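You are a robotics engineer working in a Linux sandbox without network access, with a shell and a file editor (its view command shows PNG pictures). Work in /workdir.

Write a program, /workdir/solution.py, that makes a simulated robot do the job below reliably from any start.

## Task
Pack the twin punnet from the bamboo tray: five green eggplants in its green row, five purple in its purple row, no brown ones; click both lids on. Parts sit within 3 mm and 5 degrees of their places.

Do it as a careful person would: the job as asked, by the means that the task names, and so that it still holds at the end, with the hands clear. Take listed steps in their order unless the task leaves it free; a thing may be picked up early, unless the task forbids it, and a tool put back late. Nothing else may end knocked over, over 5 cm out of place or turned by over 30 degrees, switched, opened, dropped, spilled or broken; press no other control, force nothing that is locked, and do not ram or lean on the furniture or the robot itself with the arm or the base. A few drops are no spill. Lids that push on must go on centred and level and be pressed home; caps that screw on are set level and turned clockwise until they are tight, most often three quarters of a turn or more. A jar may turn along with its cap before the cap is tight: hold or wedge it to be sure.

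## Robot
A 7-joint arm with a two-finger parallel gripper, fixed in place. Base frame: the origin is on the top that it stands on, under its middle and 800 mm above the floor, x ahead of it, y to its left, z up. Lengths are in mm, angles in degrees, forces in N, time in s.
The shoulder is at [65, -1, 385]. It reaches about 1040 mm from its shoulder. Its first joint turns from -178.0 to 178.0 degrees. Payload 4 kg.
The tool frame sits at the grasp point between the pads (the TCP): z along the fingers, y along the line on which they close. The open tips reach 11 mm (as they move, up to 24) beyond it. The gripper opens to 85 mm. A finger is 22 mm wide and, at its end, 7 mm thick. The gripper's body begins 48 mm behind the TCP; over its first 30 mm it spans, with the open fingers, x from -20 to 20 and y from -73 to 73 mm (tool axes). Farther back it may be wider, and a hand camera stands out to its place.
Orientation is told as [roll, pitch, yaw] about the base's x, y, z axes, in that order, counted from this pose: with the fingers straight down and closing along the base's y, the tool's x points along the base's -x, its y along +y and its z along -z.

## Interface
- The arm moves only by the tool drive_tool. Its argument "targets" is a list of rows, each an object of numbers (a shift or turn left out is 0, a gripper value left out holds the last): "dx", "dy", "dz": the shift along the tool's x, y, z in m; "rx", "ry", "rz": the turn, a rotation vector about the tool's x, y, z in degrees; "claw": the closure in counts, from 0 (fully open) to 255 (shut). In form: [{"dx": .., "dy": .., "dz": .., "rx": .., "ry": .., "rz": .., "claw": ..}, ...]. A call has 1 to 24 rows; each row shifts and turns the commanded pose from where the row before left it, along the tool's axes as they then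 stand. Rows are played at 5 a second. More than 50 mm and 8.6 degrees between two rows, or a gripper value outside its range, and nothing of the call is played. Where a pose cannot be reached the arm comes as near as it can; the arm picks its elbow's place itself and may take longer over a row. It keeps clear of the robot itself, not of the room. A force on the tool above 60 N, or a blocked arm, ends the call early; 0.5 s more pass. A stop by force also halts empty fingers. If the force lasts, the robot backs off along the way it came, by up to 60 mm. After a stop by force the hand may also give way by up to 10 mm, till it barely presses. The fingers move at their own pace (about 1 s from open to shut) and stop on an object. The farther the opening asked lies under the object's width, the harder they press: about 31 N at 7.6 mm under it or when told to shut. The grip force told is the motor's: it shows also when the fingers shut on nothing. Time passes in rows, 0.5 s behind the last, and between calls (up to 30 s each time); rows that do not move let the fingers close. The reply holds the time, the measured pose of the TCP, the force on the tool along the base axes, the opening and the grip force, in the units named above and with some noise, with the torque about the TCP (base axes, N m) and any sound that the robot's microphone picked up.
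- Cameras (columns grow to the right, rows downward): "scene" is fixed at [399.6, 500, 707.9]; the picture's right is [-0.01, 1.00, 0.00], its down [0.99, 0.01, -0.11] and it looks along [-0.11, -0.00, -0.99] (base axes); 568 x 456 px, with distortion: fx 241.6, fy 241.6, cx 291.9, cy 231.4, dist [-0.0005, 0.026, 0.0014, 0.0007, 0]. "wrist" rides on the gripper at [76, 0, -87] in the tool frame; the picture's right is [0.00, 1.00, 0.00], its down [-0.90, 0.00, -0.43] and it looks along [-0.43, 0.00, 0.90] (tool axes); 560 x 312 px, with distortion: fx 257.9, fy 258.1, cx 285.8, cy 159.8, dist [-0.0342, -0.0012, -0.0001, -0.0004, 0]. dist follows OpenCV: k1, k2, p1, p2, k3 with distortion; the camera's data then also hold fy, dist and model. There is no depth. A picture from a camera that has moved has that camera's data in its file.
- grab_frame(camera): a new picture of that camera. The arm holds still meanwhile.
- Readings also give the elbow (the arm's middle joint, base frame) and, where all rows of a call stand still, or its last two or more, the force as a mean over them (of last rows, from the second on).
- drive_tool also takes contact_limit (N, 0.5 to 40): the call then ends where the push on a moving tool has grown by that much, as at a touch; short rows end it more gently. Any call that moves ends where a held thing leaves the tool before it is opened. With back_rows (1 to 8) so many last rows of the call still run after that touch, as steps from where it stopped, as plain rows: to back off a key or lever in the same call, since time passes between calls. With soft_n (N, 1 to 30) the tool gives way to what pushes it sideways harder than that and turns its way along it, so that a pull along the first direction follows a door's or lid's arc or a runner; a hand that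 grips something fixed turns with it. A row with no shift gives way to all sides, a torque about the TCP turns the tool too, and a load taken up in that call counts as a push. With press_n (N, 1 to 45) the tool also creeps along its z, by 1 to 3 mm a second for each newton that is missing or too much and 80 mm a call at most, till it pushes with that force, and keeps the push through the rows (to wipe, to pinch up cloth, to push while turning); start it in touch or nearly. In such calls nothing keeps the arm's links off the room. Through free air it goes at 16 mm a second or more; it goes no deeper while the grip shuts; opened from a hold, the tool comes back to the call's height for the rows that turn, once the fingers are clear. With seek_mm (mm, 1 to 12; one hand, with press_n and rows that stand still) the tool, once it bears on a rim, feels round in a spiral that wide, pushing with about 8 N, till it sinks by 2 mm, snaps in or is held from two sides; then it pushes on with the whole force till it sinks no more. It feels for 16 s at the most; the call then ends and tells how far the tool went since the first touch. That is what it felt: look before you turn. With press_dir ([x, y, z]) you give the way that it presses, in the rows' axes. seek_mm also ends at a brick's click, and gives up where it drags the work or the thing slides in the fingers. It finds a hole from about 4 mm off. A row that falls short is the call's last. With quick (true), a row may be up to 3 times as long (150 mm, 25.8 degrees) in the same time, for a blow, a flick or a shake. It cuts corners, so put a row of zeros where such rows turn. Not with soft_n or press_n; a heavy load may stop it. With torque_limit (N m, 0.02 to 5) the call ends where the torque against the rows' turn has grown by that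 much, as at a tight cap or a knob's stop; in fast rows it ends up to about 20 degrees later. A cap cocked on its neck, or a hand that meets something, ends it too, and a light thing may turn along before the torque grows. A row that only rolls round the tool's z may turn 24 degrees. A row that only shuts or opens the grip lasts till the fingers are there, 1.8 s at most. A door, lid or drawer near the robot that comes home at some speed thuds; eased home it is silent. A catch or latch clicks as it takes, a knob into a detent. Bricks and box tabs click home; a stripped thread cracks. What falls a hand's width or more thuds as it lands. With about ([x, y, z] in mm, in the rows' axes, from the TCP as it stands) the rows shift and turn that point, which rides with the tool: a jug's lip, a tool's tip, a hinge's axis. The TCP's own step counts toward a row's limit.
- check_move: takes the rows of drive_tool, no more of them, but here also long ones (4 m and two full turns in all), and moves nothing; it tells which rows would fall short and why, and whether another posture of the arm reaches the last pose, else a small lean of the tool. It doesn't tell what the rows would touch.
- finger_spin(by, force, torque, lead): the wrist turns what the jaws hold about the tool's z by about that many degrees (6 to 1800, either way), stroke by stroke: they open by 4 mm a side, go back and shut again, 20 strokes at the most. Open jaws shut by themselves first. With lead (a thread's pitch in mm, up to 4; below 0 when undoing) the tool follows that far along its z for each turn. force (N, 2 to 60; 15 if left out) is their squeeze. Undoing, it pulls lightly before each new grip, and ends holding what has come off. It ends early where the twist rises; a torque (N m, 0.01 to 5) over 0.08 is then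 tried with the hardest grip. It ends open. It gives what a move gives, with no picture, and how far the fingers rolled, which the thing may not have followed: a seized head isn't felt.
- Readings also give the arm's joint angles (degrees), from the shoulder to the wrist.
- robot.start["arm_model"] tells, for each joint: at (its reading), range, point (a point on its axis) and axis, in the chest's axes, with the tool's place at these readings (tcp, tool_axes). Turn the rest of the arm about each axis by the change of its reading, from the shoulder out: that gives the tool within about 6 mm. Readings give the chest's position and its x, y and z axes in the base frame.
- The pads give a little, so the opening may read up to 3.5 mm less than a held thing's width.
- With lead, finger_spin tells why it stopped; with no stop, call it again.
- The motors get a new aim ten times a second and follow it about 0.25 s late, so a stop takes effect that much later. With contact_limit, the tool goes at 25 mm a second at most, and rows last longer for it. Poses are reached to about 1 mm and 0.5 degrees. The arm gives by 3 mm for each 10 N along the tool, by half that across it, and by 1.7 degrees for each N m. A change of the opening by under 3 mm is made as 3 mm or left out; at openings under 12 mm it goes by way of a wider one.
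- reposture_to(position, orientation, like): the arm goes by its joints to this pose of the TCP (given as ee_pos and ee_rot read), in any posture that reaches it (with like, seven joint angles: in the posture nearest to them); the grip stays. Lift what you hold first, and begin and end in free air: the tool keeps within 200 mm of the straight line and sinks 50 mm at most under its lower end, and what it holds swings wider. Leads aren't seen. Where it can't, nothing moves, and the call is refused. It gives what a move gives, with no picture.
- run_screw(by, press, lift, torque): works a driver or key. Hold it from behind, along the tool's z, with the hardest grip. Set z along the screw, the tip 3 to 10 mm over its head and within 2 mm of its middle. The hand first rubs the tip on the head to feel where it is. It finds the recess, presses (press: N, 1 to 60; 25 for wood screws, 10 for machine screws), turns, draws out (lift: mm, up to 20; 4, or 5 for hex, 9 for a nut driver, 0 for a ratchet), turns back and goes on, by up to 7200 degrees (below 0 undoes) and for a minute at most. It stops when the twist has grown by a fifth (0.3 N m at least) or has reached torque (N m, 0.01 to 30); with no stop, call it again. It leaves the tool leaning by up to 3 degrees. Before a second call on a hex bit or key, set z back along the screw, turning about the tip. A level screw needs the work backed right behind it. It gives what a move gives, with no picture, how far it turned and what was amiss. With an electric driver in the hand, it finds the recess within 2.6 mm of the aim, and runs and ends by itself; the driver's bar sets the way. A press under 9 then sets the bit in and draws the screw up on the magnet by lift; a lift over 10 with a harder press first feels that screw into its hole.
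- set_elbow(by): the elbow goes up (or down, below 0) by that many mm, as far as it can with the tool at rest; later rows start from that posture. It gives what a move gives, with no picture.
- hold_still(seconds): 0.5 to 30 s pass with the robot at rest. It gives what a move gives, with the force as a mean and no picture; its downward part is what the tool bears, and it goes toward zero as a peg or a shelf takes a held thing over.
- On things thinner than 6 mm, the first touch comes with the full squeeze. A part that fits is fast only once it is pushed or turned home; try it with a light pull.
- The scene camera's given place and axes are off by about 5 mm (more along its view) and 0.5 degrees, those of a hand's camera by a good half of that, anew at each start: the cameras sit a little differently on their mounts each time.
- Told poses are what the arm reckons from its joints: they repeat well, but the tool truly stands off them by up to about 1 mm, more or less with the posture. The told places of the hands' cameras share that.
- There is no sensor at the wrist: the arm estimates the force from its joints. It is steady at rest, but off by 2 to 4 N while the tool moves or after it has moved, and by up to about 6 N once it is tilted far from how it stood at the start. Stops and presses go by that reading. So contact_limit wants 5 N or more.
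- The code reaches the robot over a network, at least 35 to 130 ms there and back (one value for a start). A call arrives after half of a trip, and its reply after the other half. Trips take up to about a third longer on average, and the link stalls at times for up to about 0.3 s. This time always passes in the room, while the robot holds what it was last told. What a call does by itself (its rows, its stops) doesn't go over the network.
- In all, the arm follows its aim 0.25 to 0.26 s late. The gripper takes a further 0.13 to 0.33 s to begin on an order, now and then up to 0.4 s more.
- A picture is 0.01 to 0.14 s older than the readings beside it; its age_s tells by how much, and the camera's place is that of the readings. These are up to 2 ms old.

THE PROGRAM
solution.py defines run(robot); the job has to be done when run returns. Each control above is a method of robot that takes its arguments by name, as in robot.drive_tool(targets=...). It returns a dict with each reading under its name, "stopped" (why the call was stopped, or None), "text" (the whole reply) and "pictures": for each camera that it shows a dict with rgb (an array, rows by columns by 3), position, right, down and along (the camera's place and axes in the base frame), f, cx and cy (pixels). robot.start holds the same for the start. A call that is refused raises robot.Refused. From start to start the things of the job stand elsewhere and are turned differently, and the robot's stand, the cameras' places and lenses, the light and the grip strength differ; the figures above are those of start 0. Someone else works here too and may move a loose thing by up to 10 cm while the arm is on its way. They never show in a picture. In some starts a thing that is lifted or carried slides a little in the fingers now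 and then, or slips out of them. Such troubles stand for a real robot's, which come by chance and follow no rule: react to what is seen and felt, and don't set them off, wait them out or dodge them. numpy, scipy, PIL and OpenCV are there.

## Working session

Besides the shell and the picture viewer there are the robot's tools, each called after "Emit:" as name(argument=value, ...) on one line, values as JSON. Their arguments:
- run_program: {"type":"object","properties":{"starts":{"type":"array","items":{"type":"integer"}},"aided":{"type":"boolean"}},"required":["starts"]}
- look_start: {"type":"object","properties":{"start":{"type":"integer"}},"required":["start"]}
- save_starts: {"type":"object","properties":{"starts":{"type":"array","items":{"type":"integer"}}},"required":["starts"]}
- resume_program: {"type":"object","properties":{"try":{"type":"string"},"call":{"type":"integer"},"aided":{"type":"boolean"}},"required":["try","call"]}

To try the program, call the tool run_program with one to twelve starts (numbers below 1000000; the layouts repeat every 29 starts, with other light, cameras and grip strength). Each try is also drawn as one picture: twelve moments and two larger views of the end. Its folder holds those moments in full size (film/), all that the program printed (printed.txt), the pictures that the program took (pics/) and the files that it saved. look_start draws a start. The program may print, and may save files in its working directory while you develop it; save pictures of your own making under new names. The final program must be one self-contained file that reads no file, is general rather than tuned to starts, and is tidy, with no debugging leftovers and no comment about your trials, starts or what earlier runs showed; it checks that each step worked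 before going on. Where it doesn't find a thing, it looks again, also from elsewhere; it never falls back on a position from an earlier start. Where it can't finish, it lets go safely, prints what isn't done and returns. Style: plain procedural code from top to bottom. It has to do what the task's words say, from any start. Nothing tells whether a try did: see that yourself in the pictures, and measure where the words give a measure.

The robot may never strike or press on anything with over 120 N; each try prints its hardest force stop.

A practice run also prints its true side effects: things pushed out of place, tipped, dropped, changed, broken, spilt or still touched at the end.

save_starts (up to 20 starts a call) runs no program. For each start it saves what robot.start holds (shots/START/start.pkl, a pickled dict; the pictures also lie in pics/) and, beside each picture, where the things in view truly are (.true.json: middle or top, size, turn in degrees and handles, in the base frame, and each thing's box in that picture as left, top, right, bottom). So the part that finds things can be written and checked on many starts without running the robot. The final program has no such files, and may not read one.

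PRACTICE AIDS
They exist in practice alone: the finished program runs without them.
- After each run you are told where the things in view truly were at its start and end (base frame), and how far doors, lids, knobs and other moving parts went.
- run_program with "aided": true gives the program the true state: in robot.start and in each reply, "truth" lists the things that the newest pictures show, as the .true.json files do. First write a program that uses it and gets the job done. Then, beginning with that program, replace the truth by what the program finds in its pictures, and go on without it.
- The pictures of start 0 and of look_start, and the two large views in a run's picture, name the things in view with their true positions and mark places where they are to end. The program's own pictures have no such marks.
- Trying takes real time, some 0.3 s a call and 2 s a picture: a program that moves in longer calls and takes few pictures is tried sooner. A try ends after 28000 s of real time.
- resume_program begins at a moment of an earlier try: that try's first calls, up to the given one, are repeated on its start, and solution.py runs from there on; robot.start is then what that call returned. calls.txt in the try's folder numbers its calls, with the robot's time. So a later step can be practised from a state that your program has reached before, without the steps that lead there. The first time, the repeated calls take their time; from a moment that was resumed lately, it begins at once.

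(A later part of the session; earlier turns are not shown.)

```bash
cd /workdir && sed -n 480,1090p solution.py
```

```text
        if match > 0.55:
            found.append((middle, np.degrees(np.arctan2(axes[1, 0], axes[0, 0]))))
    return found


# ---------------------------------------------------------------- moving

def tool_axes(yaw, lean=0.0):
    """Fingers down at yaw; a lean swings them toward the camera's side and lifts the camera."""
    return turn("z", yaw) @ FINGERS_DOWN @ turn("y", lean)


def across_rows(arm, lean=0.0):
    """The hand's axes with the fingers closing across the punnet's rows."""
    return tool_axes(arm.punnet[2] - 90, lean)


def turn_between(before, after):
    return Rotation.from_matrix(before.T @ after).as_rotvec(degrees=True)


def in_reach(place, axes):
    return WRIST_NEAREST < np.linalg.norm(place - WRIST_LENGTH * axes[:, 2] - SHOULDER) < WRIST_FARTHEST


def stand_clearance(place, axes):
    hull = place + HAND_HULL @ axes.T
    return np.linalg.norm(hull - np.clip(hull, *STAND_PLATE), axis=1).min()


def take_note(arm, reply):
    """Keep a reply's readings, count the lids heard to snap on or pop off, and note a cramped posture."""
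    arm.place = np.array(reply["ee_pos"], float)
    arm.axes = turn("xyz", reply["ee_rot"]) @ FINGERS_DOWN
    arm.width, arm.grip, arm.stopped = reply["width"], reply["grip_force"], reply.get("stopped")
    text = reply.get("text", "")
    heard = " ".join(line for line in text.splitlines() if line.startswith("heard"))
    arm.clicks += "snap" in heard or "click" in heard
    arm.pops += "pop" in heard
    arm.cramped |= abs(reply["joint angles"][2]) > 90 or "out of reach" in text


def drive(arm, rows, **options):
    for first in range(0, len(rows), 24):
        take_note(arm, arm.robot.drive_tool(targets=rows[first:first + 24], **options))
        if arm.stopped:
            break


def claw_for(opening):
    return int(round(np.interp(opening, [0, 18, 32, 41.9, 52.4, 68.4, 85], [255, 200, 160, 130, 100, 50, 0])))


def set_fingers(arm, opening):
    drive(arm, [{"claw": claw_for(opening)}] * 2)


def yaw_and_tilt(place, axes):
    """Axes as a yaw, counted within the wrist's half turn to either side, and a tilt."""
    swing = Rotation.align_vectors([axes[:, 2]], [-UP])[0].as_matrix()
    level = swing.T @ axes
    yaw = np.degrees(np.arctan2(-level[1, 0], -level[0, 0]))
    untwisted = bearing(place) - 180
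    return np.r_[untwisted + wrap(yaw - untwisted), turn_between(level, axes)]


def way_between(start, end, step):
    """Poses (place, axes) along a straight way, at most step mm and a row's turn apart."""
    first, last = yaw_and_tilt(*start), yaw_and_tilt(*end)
    count = int(np.ceil(max(np.linalg.norm(end[0] - start[0]) / step, np.linalg.norm(last - first) / 7.5, 1)))
    return [(place, tool_axes(angles[0]) @ spin(angles[1:]))
            for place, angles in zip(np.linspace(start[0], end[0], count + 1), np.linspace(first, last, count + 1))]


def rows_to(arm, place, axes, step):
    """The rows that take the commanded pose to this one."""
    way = way_between((arm.aim, arm.aim_axes), (place, axes), step)
    return [dict(zip(("dx", "dy", "dz", "rx", "ry", "rz"),
                     np.r_[(there - here) @ before / 1000, turn_between(before, after)].tolist()))
            for (here, before), (there, after) in zip(way, way[1:])]


def move(arm, place, axes, step=40.0, opening=None, **options):
    """Go straight through free air; tells whether the tool arrived."""
    for _ in range(3):
        rows = rows_to(arm, place, axes, step) + [{}]
        if opening is not None:
            rows[0]["claw"] = claw_for(opening)
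        drive(arm, rows, **options)
        miss, twist = arm.place - place, turn_between(axes, arm.axes)
        if not arm.stopped and np.linalg.norm(miss) < 1.5 and np.linalg.norm(twist) < 1.2:
            arm.aim, arm.aim_axes = place + 0.3 * miss, axes @ spin(0.25 * twist)
            return True
        arm.aim, arm.aim_axes = arm.place, arm.axes
        if arm.stopped and "left the tool" not in arm.stopped:
            break
    return False


def rise(arm, z, step=20.0):
    return arm.place[2] > z - 1 or move(arm, at_height(arm.aim, z), arm.aim_axes, step)


def swing_to(arm, place, yaw):
    """Go by the joints to a high, upright pose, with the elbow up."""
    twist = wrap(yaw - bearing(place) + 180)
    take_note(arm, arm.robot.reposture_to(position=place.tolist(), orientation=[0.0, 0.0, float(wrap(yaw))],
                                          like=[float(bearing(place)), 35, 0, 95, 0, 50, float(twist)]))
    arm.aim, arm.aim_axes, arm.cramped = arm.place, arm.axes, False


def travel(arm, place, axes, opening):
    """Take the empty hand to a pose above the things.

    It goes by way of the air over the punnet where the arm has to be straightened out first,
    or where the straight way is out of reach.
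    """
    rise(arm, ABOVE_THINGS)
    way = way_between((arm.aim, arm.aim_axes), (place, axes), 20)
    if arm.cramped or not all(in_reach(*pose) for pose in way[1:]):
        over, yaw = at_height(arm.punnet, 230), yaw_and_tilt(place, axes)[0]
        move(arm, over, tool_axes(yaw_and_tilt(*way[0])[0]))
        if arm.cramped:
            swing_to(arm, over, yaw)
        move(arm, over, tool_axes(yaw))
    return move(arm, place, axes, opening=opening)


def glide(arm, z, limit, step=4.0):
    """Go straight down or up to z, but no farther than a touch of limit N; tells whether it touched."""
    drive(arm, rows_to(arm, at_height(arm.aim, z), arm.aim_axes, step), contact_limit=limit)
    arm.aim = at_height(arm.aim, arm.place[2] if arm.stopped else z)
    return bool(arm.stopped)


# ---------------------------------------------------------------- looking

def look(arm):
    picture = arm.robot.grab_frame(camera="wrist")["pictures"]["wrist"]
    picture = dict(picture, position=arm.place + arm.axes @ CAMERA_PLACE)
    return make_view(picture, arm.mount, fingers_open=arm.width > OPEN - 3)


def view_pose(target, yaw, lean, distance):
    """The pose that shows target just above the picture's middle, clear of the fingers."""
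    axes = tool_axes(yaw, lean)
    sight = axes @ turn("y", 8 - CAMERA_SLANT) @ UP
    return target - distance * sight - axes @ CAMERA_PLACE, axes


def look_at(arm, spot, side, lean, distance):
    """A view of a spot in the punnet's frame, or as near to it as the hand gets when turned by side."""
    for share in (1.0, 0.8, 0.6, 0.4):
        pose = view_pose(placed(arm.punnet, share * np.array(spot)), arm.punnet[2] + side, lean, distance)
        if in_reach(*pose):
            travel(arm, *pose, OPEN)
            break
    return look(arm)


def search_punnet(arm):
    """The punnet's rough pose: from the scene camera, else from a sweep with the hand's."""
    pose, score = spot_punnet(make_view(arm.robot.start["pictures"]["scene"]), SHOULDER, 850)
    if score > 0.6:
        yield pose
    for direction in (90, 45, 0, -45, -90):
        above = placed((*SHOULDER[:2], direction), (420, 0, 400))
        swing_to(arm, above, direction - 180)
        scene = make_view(arm.robot.grab_frame(camera="scene")["pictures"]["scene"])
        for view in (look(arm), scene):
            pose, score = spot_punnet(view, SHOULDER, 850)
            if score > 0.6:
                yield pose


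def find_punnet(arm):
    """Measure the punnet from all round, and with it how the hand's camera sits."""
    for rough in search_punnet(arm):
        swing_to(arm, view_pose(at_height(rough, 15), rough[2] - 270, 0, 360)[0], rough[2] - 270)
        set_fingers(arm, OPEN)
        views = [look(arm)]
        arm.punnet, score = spot_punnet(views[0], rough, 150, 3.0)
        if score < 0.5:
            continue
        for across, side, lean, distance in ((0, -270, 0, 230), (0, -180, 0, 330), (0, -180, 0, 210),
                                             (0, -90, 0, 230), (-170, -90, 25, 380), (0, -90, 25, 280),
                                             (200, -90, 25, 360)):
            views.append(look_at(arm, (across, 0, 15), side, lean, distance))
        for shift in ((0, 0, 0), (5, 0, 0), (-5, 0, 0), (0, 5, 0), (0, -5, 0)):
            punnet, mount, support = fit_frame(views, arm.punnet + shift)
            if support > 82:
                arm.punnet, arm.mount = punnet, mount
                return
    raise RuntimeError("the punnet was not found")


def over_punnet(arm, point):
    return bool(np.all(np.abs(relative(arm.punnet, point)[:2]) < FRAME_OUTER))


# ---------------------------------------------------------------- eggplants

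def cell_middle(arm, colour, index):
    return placed(arm.punnet, (colour * ROW_OFFSET, (index - 2) * CELL_PITCH, EGG_IN_CELL))


def survey_eggs(arm, colours):
    """The eggplants of these colours that are not in their row, as (colour, middle)."""
    for attempt, outlook in enumerate((((200, 0, 0), -90, 25, 360), ((0, 0, 0), -90, 25, 330),
                                       ((150, 0, 0), -180, 10, 420), ((100, 0, 0), -270, 15, 440),
                                       ((-100, 0, 0), -90, 25, 440), ((0, -150, 0), -90, 25, 460))):
        view = look_at(arm, *outlook)
        eggs = []
        for colour in colours:
            for ray in spot_eggs(view, placed(arm.punnet, (50, 0, 0)), 400, colour, 0.62 if attempt < 2 else 0.42):
                middle = on_level(view.place, ray, EGG_ON_PUNNET)
                if not over_punnet(arm, middle):
                    eggs.append((colour, on_level(view.place, ray, EGG_ON_TRAY)))
                elif abs(relative(arm.punnet, middle)[0] - colour * ROW_OFFSET) > 15:
                    eggs.append((colour, middle))
        if eggs:
            return eggs
    raise RuntimeError("no more eggplants of the right colour were found")


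def egg_hold(middle, axes):
    """Where the tool holds an eggplant by its equator, with the fingertips just below that."""
    place = middle - axes @ (np.clip(-28 * axes[2, 0], -6, 6), 0, EGG_IN_HAND)
    lowest = (place + FINGERTIPS @ axes.T)[:, 2].min()
    return place + max(0.0, middle[2] - 3.3 - lowest) * UP


def reaches_egg(middle, axes):
    poses = [(egg_hold(middle, axes) + height * UP, axes) for height in (0, 30, 60)]
    return all(in_reach(*pose) and stand_clearance(*pose) > 10 for pose in poses)


def egg_approach(middle, yaw):
    """The hand's yaw and lean for an eggplant: upright, or leaning as little as will reach."""
    options = [(yaw, 0)] + [(bearing(middle) - side, lean) for side in (180, 0) for lean in range(0, 31, 2)]
    return next((option for option in options if reaches_egg(middle, tool_axes(*option))), None)


def aim_at_egg(arm, middle, colour, axes):
    """Look at an eggplant from above and from just over the grasp; gives its middle, or None."""
    place = egg_hold(middle, axes)
    above = at_height(place - 50 * unit(at_height(axes[:, 0], 0)), ABOVE_THINGS + 2)
    views, rays = [], []
    for hover in (above, place + 32 * UP):
        if not (move(arm, hover, axes) if views else travel(arm, hover, axes, EGG_OPENING)):
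            return None
        views.append(look(arm))
        ray, share = outline_egg(views[-1], middle, 7, colour)
        if share < 0.5:
            return None
        rays.append(ray)
        middle = on_level(views[-1].place, ray, middle[2])
    point, gap = meeting_point([view.place for view in views], rays)
    level = EGG_ON_TRAY if lies_on_bamboo(views[0], middle) else EGG_ON_TABLE
    if gap > 1.2 or abs(point[2] - middle[2]) > 15:
        return None
    if abs(point[2] - level) > 5:
        return point
    return np.mean([on_level(view.place, ray, level) for view, ray in zip(views, rays)], axis=0)


def holds_egg(arm):
    return 29.8 < arm.width < 46


def righting(stalk, axes):
    """Half of the turn, in the hand's axes, that stands an eggplant up as far as one grip can."""
    if tilt_of(stalk) < 8:
        return np.zeros(3)
    whole = unit(np.cross(stalk, UP)) * tilt_of(stalk) @ axes
    return np.clip(whole / 2, (-7.5, -22, 0), (7.5, 22, 0))


def shift_egg(arm, middle, taking, cell, giving):
    """Take an eggplant with the hand's axes at taking and set it into the cell with them at giving.

    Tells whether the fingers closed on one.
    """
    place = egg_hold(middle, taking)
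    taken = False
    if move(arm, place + 30 * UP, taking, opening=EGG_OPENING) and not glide(arm, place[2], 9, step=5):
        set_fingers(arm, EGG_GRIP)
        taken = holds_egg(arm)
        goal = cell - giving @ ((middle - arm.place) @ arm.axes)
        way = [(place + 10 * UP, taking), (goal + 10 * UP, giving)]
        if apart(middle, cell) > 8:
            way[:1] = [(at_height(place, ABOVE_THINGS), taking), (at_height(goal, ABOVE_THINGS), giving)]
        for pose in way:
            if not (holds_egg(arm) and move(arm, *pose, step=25)):
                break
        if holds_egg(arm):
            glide(arm, goal[2] - 3, 6, step=3)
            glide(arm, arm.place[2], 20)
        set_fingers(arm, arm.width + 6)
        set_fingers(arm, EGG_OPENING - 2)
    rise(arm, 85, step=10)
    return taken


def look_into_cell(arm, cell):
    axes = across_rows(arm)
    travel(arm, at_height(cell - 60 * axes[:, 0], ABOVE_THINGS + 2), axes, EGG_OPENING)
    return look(arm)


def seat_egg(arm, cell, colour):
    """Tell whether an eggplant is in this cell, and set it straight if it is off centre or tipped.

    Where no calyx shows, the fingers feel whether there is one.
    """
    upright, goal = across_rows(arm), cell
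    for rounds_left in range(5, -1, -1):
        view = look_into_cell(arm, cell)
        ray, share = outline_egg(view, cell, 7)
        middle = on_level(view.place, ray, EGG_IN_CELL)
        stalk, match = egg_axis(view, middle, colour)
        offset = middle - cell - frame_shift(view, arm.punnet)
        if share < 0.35 or not has_colour(view, middle, colour):
            return False
        if match < 0.66:
            return shift_egg(arm, middle, upright, cell, upright)
        if (np.linalg.norm(offset) < 2 and tilt_of(stalk) < 8) or not rounds_left:
            return True
        if tilt_of(stalk) < 8:
            goal = goal - 0.7 * unit(offset)
        half = righting(stalk, upright)
        shift_egg(arm, middle, upright @ spin(-half), goal, upright @ spin(half))


def fetch_egg(arm, colour, middle, yaw, cell):
    """One go at bringing an eggplant to a cell; tells whether it was taken up."""
    approach = egg_approach(middle, yaw)
    if approach is None:
        return False
    taking, giving = tool_axes(*approach), across_rows(arm, approach[1])
    middle = aim_at_egg(arm, middle, colour, taking)
    return middle is not None and shift_egg(arm, middle, taking, cell, giving)


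def check_row(arm, colour):
    """Look into a row's cells, set straight what stands in them, and note which are empty."""
    arm.empty[colour] = [index for index in range(5) if not seat_egg(arm, cell_middle(arm, colour, index), colour)]


def fill_rows(arm):
    """Bring eggplants to the empty cells, those nearest the punnet first, and check each one there."""
    eggs, failures = [], 0
    while any(arm.empty.values()):
        if failures > 11:
            raise RuntimeError("an eggplant could not be brought to its cell")
        eggs = [egg for egg in eggs if arm.empty[egg[0]]]
        eggs = eggs or survey_eggs(arm, [colour for colour, cells in arm.empty.items() if cells])
        colour, middle = eggs.pop(int(np.argmin([relative(arm.punnet, egg[1])[0] for egg in eggs])))
        cell = cell_middle(arm, colour, arm.empty[colour][0])
        taken = fetch_egg(arm, colour, middle, arm.punnet[2] - 90 - 45 * (failures % 4), cell)
        if taken and seat_egg(arm, cell, colour):
            arm.empty[colour].pop(0)
            failures = 0
        else:
            eggs, failures = [], failures + 1
            if taken:
                check_row(arm, colour)


# ---------------------------------------------------------------- lids

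def seat_of(arm, colour):
    """Where the sticker of this row's lid is when that lid is home."""
    return placed(arm.punnet, (colour * ROW_OFFSET, 0, LID_SEATED_TOP))


def survey_lids(arm):
    """The next loose lid, as its sticker's middle and its axes: one on the punnet, else the outermost."""
    closed = [seat_of(arm, colour) for colour in COLOUR_NAME if colour not in arm.open_rows]
    for spot, side, lean, distance in (((-170, 0, 0), -90, 25, 380), ((-170, 0, 0), -180, 0, 400),
                                       ((-170, 0, 0), -270, 25, 380), ((-100, -120, 0), -90, 25, 460),
                                       ((100, 0, 0), -90, 25, 460)):
        view = look_at(arm, spot, side, lean, distance)
        stickers = [(middle, yaw) for middle, yaw in spot_stickers(view)
                    if all(apart(middle, seat) > 12 for seat in closed)]
        if stickers:
            middle, yaw = max(stickers, key=lambda sticker: apart(sticker[0], SHOULDER))
            lowest = LID_SEATED_TOP if over_punnet(arm, middle) else LID_HEIGHT
            if middle[2] < lowest + 5:
                middle = on_level(view.place, unit(middle - view.place), lowest)
            yaw = max((yaw, yaw + 90), key=lambda across: wall_evidence(view, middle, across))
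            return middle, turn("z", arm.punnet[2] + wrap(yaw - arm.punnet[2], 180))
    raise RuntimeError("no lid was found")


def lid_grasp(middle, axes, side, lean, shift):
    """The pose that takes a lid across, shift mm from its middle, with the fingertips on its walls."""
    tool = axes @ tool_axes(side, lean)
    return middle + axes @ (0, shift, -LID_GRIP_DEPTH) - 20 * tool[:, 2], tool


def plan_lid_grasp(middle, axes, parking, failed):
    """The plainest grasp that is in reach, clear of the stand and has not failed, as (side, lean, shift)."""
    def awkwardness(option):
        side, lean, shift = option
        twist = wrap(np.degrees(np.arctan2(axes[1, 0], axes[0, 0])) + side - bearing(middle) + 180)
        failures = sum(grasp == option and apart(where, middle) < 10 for where, grasp in failed)
        return lean + abs(shift) / 2 + 8 * (side != -90) + max(0, abs(twist) - 125) + 15 * failures

    options = [(side, lean, shift) for side in (-90, -270) for lean in range(0, 51, 5)
               for shift in (0, 25, -25, 50, -50, 75, -75) if middle[2] < LID_HEIGHT + 5 or lean == shift == 0]
    for option in sorted(options, key=awkwardness):
        place, tool = lid_grasp(middle, axes, *option)
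        way = way_between((place + 110 * UP, tool), (place, tool), 20)
        if option[1:] != (0, 0):
            way += way_between((place, tool), lid_grasp(*parking, *option), 20)
        if all(in_reach(*pose) and stand_clearance(*pose) > 12 for pose in way):
            return option
    raise RuntimeError("a lid lies out of reach")


def measure_lid(arm, middle, axes):
    """A lid's exact pose, seen from over its grasp and, unless it lies flat on the table, from above."""
    views = [look(arm)]
    if not in_picture(views[0], middle):
        return middle, axes
    lid = sticker_near(views, middle, axes, [0, 1, 2, 3, 4, 5])
    if lid is None:
        return None
    if lid[0][2] < LID_HEIGHT + 4 and tilt_of(lid[1][:, 2]) < 4:
        on_table = on_level(views[0].place, unit(lid[0] - views[0].place), LID_HEIGHT)
        return sticker_near(views, on_table, axes, [0, 1, 5])
    move(arm, arm.place + 25 * UP - 60 * arm.axes[:, 0], arm.axes)
    return sticker_near(views + [look(arm)], *lid, [0, 1, 2, 3, 4, 5])


def grip_lid(arm):
    """Close softly on the springy lid; tells whether the grip has come to rest on it."""
    drive(arm, [{"claw": claw_for(LID_TOUCH)}, {}, {}, {}])
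    set_fingers(arm, LID_GRIP)
    widths = [arm.width]
    for _ in range(10):
        drive(arm, [{}])
        widths.append(arm.width)
        if len(widths) > 2 and np.ptp(widths[-3:]) < 0.5 and arm.grip > 1.2:
            return True
    return False


def take_lid(arm, middle, axes, grasp, opening):
    """Measure the lid and grip it; gives its pose, or None if that failed."""
    place, tool = lid_grasp(middle, axes, *grasp)
    if not (travel(arm, place + 110 * UP, tool, opening) and move(arm, place + 45 * UP, tool, step=25)):
        return None
    lid = measure_lid(arm, middle, axes)
    if lid is None or tilt_of(lid[1][:, 2]) > 40:
        return None
    place, tool = lid_grasp(*lid, *grasp)
    if not move(arm, place + 25 * UP, tool, step=15):
        return None
    if glide(arm, place[2], 9, step=3):
        if arm.place[2] > place[2] + LID_GRIP_DEPTH - 3:
            return None
        glide(arm, arm.place[2] + 0.5, 20)
    if not grip_lid(arm):
        return None
    view = look(arm)
    if in_picture(view, lid[0]) and sticker_near([view], *lid, [0, 1, 5], arm.width / LID_WIDTH) is None:
        return None
    return lid


def park_lid(arm, parking, grasp):
    """Slide the gripped lid just over the table to where the hand can take it upright."""
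    place, tool = lid_grasp(*parking, *grasp)
    rise(arm, arm.place[2] + 4)
    move(arm, place + 4 * UP, tool, step=5, contact_limit=8)
    glide(arm, place[2], 8)


def let_go_of_lid(arm, opening):
    set_fingers(arm, opening)
    rise(arm, 125, step=8)


def level_lid(view, middle, axes, squash=1.0):
    """A lid near this pose; a pitch too slight to be told from one view is taken as none."""
    lid = sticker_near([view], middle, axes, [0, 1, 2, 3, 5], squash)
    if lid and abs(turn_between(axes, lid[1])[0]) < 1.8:
        lid = sticker_near([view], middle, axes, [0, 1, 2, 5], squash)
    return lid


def carry_lid(arm, middle, axes, seat):
    """Carry the gripped lid over its row, centre and level it there, and lower it onto the collar."""
    between_pads = np.array([1.0, 0.0, 1.0])
    in_hand, turned = (middle - arm.place) @ arm.axes * between_pads, arm.axes.T @ axes
    level = turn("z", arm.punnet[2])
    on_row = np.linalg.norm(middle - seat) < 14 and np.linalg.norm(turn_between(level, axes)) < 5
    rise(arm, arm.place[2] + 10 if on_row else max(122, arm.place[2] + 50), step=18)
    for height in (16,) if on_row else (50, 22):
        for _ in range(3):
            tool = level @ turned.T
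            move(arm, seat + height * UP - tool @ in_hand, tool, step=30)
            expected = arm.place + arm.axes @ in_hand, arm.axes @ turned
            lid = level_lid(look(arm), *expected, arm.width / LID_WIDTH)
            if lid is None or np.linalg.norm(lid[0] - expected[0]) > 12:
                return
            seen = (lid[0] - arm.place) @ arm.axes * between_pads
            if np.linalg.norm(seen - in_hand) < 1.5 and np.abs(turn_between(expected[1], lid[1])).max() < 1.5:
                break
            in_hand, turned = seen, arm.axes.T @ lid[1]
    glide(arm, max((seat - tool @ in_hand)[2] + 2, seat[2] + 16), 7, step=2)
    glide(arm, arm.place[2], 20)


def lid_on_row(arm, seat):
    """Tells whether a lid sits centred and level on this row."""
    level = turn("z", arm.punnet[2])
    travel(arm, seat + 75 * UP, across_rows(arm), LID_OPENING)
    lid = level_lid(look(arm), seat, level)
    return bool(lid and np.linalg.norm(lid[0] - seat) < 4 and np.linalg.norm(turn_between(level, lid[1])) < 3)


def press_lid(arm, seat):
    """Press on the lid's top with the fingertips; tells whether it clicked or was home already."""
    clicks = arm.clicks
    for limit in (20, 27):
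        move(arm, seat + (TIP_REACH + 10) * UP, across_rows(arm), step=20, opening=20)
        touched = glide(arm, seat[2] + TIP_REACH - 14, limit, step=2)
        proud = arm.place[2] - TIP_REACH - seat[2]
        if arm.clicks > clicks or proud > 4.5:
            break
    rise(arm, ABOVE_THINGS)
    return arm.clicks > clicks or (touched and abs(proud) < 3)


def nudge_lid(arm, middle, seat):
    """Drag a lid that lies askew on its row toward its seat, with the fingertips on its top."""
    move(arm, at_height(middle, ABOVE_THINGS + 5), across_rows(arm), opening=20)
    if glide(arm, seat[2] + TIP_REACH, 7, step=2):
        beyond = at_height(seat + 6 * unit(at_height(seat - middle, 0)), arm.aim[2])
        drive(arm, [{}] + rows_to(arm, beyond, arm.aim_axes, 1.2) + [{}], press_n=6)
        arm.aim, arm.aim_axes = arm.place, arm.axes
    rise(arm, 125, step=8)


def close_row(arm, colour):
    """Bring a lid onto this row, press it home and see that it sits right."""
    seat = seat_of(arm, colour)
    parking = placed(arm.punnet, (-106, -30, LID_HEIGHT)), turn("z", arm.punnet[2])
    failed = []
    for _ in range(13):
        if lid_on_row(arm, seat) and press_lid(arm, seat) and lid_on_row(arm, seat):
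            return
        middle, axes = survey_lids(arm)
        grasp = plan_lid_grasp(middle, axes, parking, failed)
        opening = LID_TIGHT_OPENING if over_punnet(arm, middle) or len(failed) % 3 == 2 else LID_OPENING
        lid = take_lid(arm, middle, axes, grasp, opening)
        if lid is None:
            failed.append((middle, grasp))
            let_go_of_lid(arm, opening)
            if apart(middle, seat) < 20:
                nudge_lid(arm, middle, seat)
        elif grasp[1:] != (0, 0):
            failed = []
            park_lid(arm, parking, grasp)
            let_go_of_lid(arm, opening)
        else:
            carry_lid(arm, *lid, seat)
            let_go_of_lid(arm, LID_TIGHT_OPENING)
    raise RuntimeError("a lid could not be put on")


def close_rows(arm):
    """Close one row after the other; if a lid is heard to pop off meanwhile, see to the other row again."""
    for colour in (GREEN, PURPLE, GREEN, PURPLE):
        if colour in arm.open_rows:
            pops = arm.pops
            close_row(arm, colour)
            arm.open_rows.remove(colour)
            if arm.pops > pops:
                arm.open_rows.add(-colour)


# ---------------------------------------------------------------- the job

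def run(robot):
    # arm holds the last readings, the commanded pose (aim) and what is known of the job.
    arm = SimpleNamespace(robot=robot, mount=np.zeros(6), punnet=None, clicks=0, pops=0, cramped=False,
                          empty={GREEN: list(range(5)), PURPLE: list(range(5))}, open_rows={GREEN, PURPLE})
    take_note(arm, robot.start)
    arm.aim, arm.aim_axes = arm.place, arm.axes
    try:
        find_punnet(arm)
        fill_rows(arm)
        check_row(arm, PURPLE)
        check_row(arm, GREEN)
        fill_rows(arm)
        close_rows(arm)
    except (RuntimeError, ValueError, robot.Refused) as trouble:
        print("Stopped:", trouble)
        if arm.grip > 1.5:
            glide(arm, 35, 7)
            set_fingers(arm, arm.width + 8)
    rise(arm, 200)
    for colour, name in COLOUR_NAME.items():
        if arm.empty[colour]:
            print(f"Not done: the {name} row lacks {len(arm.empty[colour])} of its eggplants.")
        if colour in arm.open_rows:
            print(f"Not done: the {name} row's lid is not clicked on.")
```

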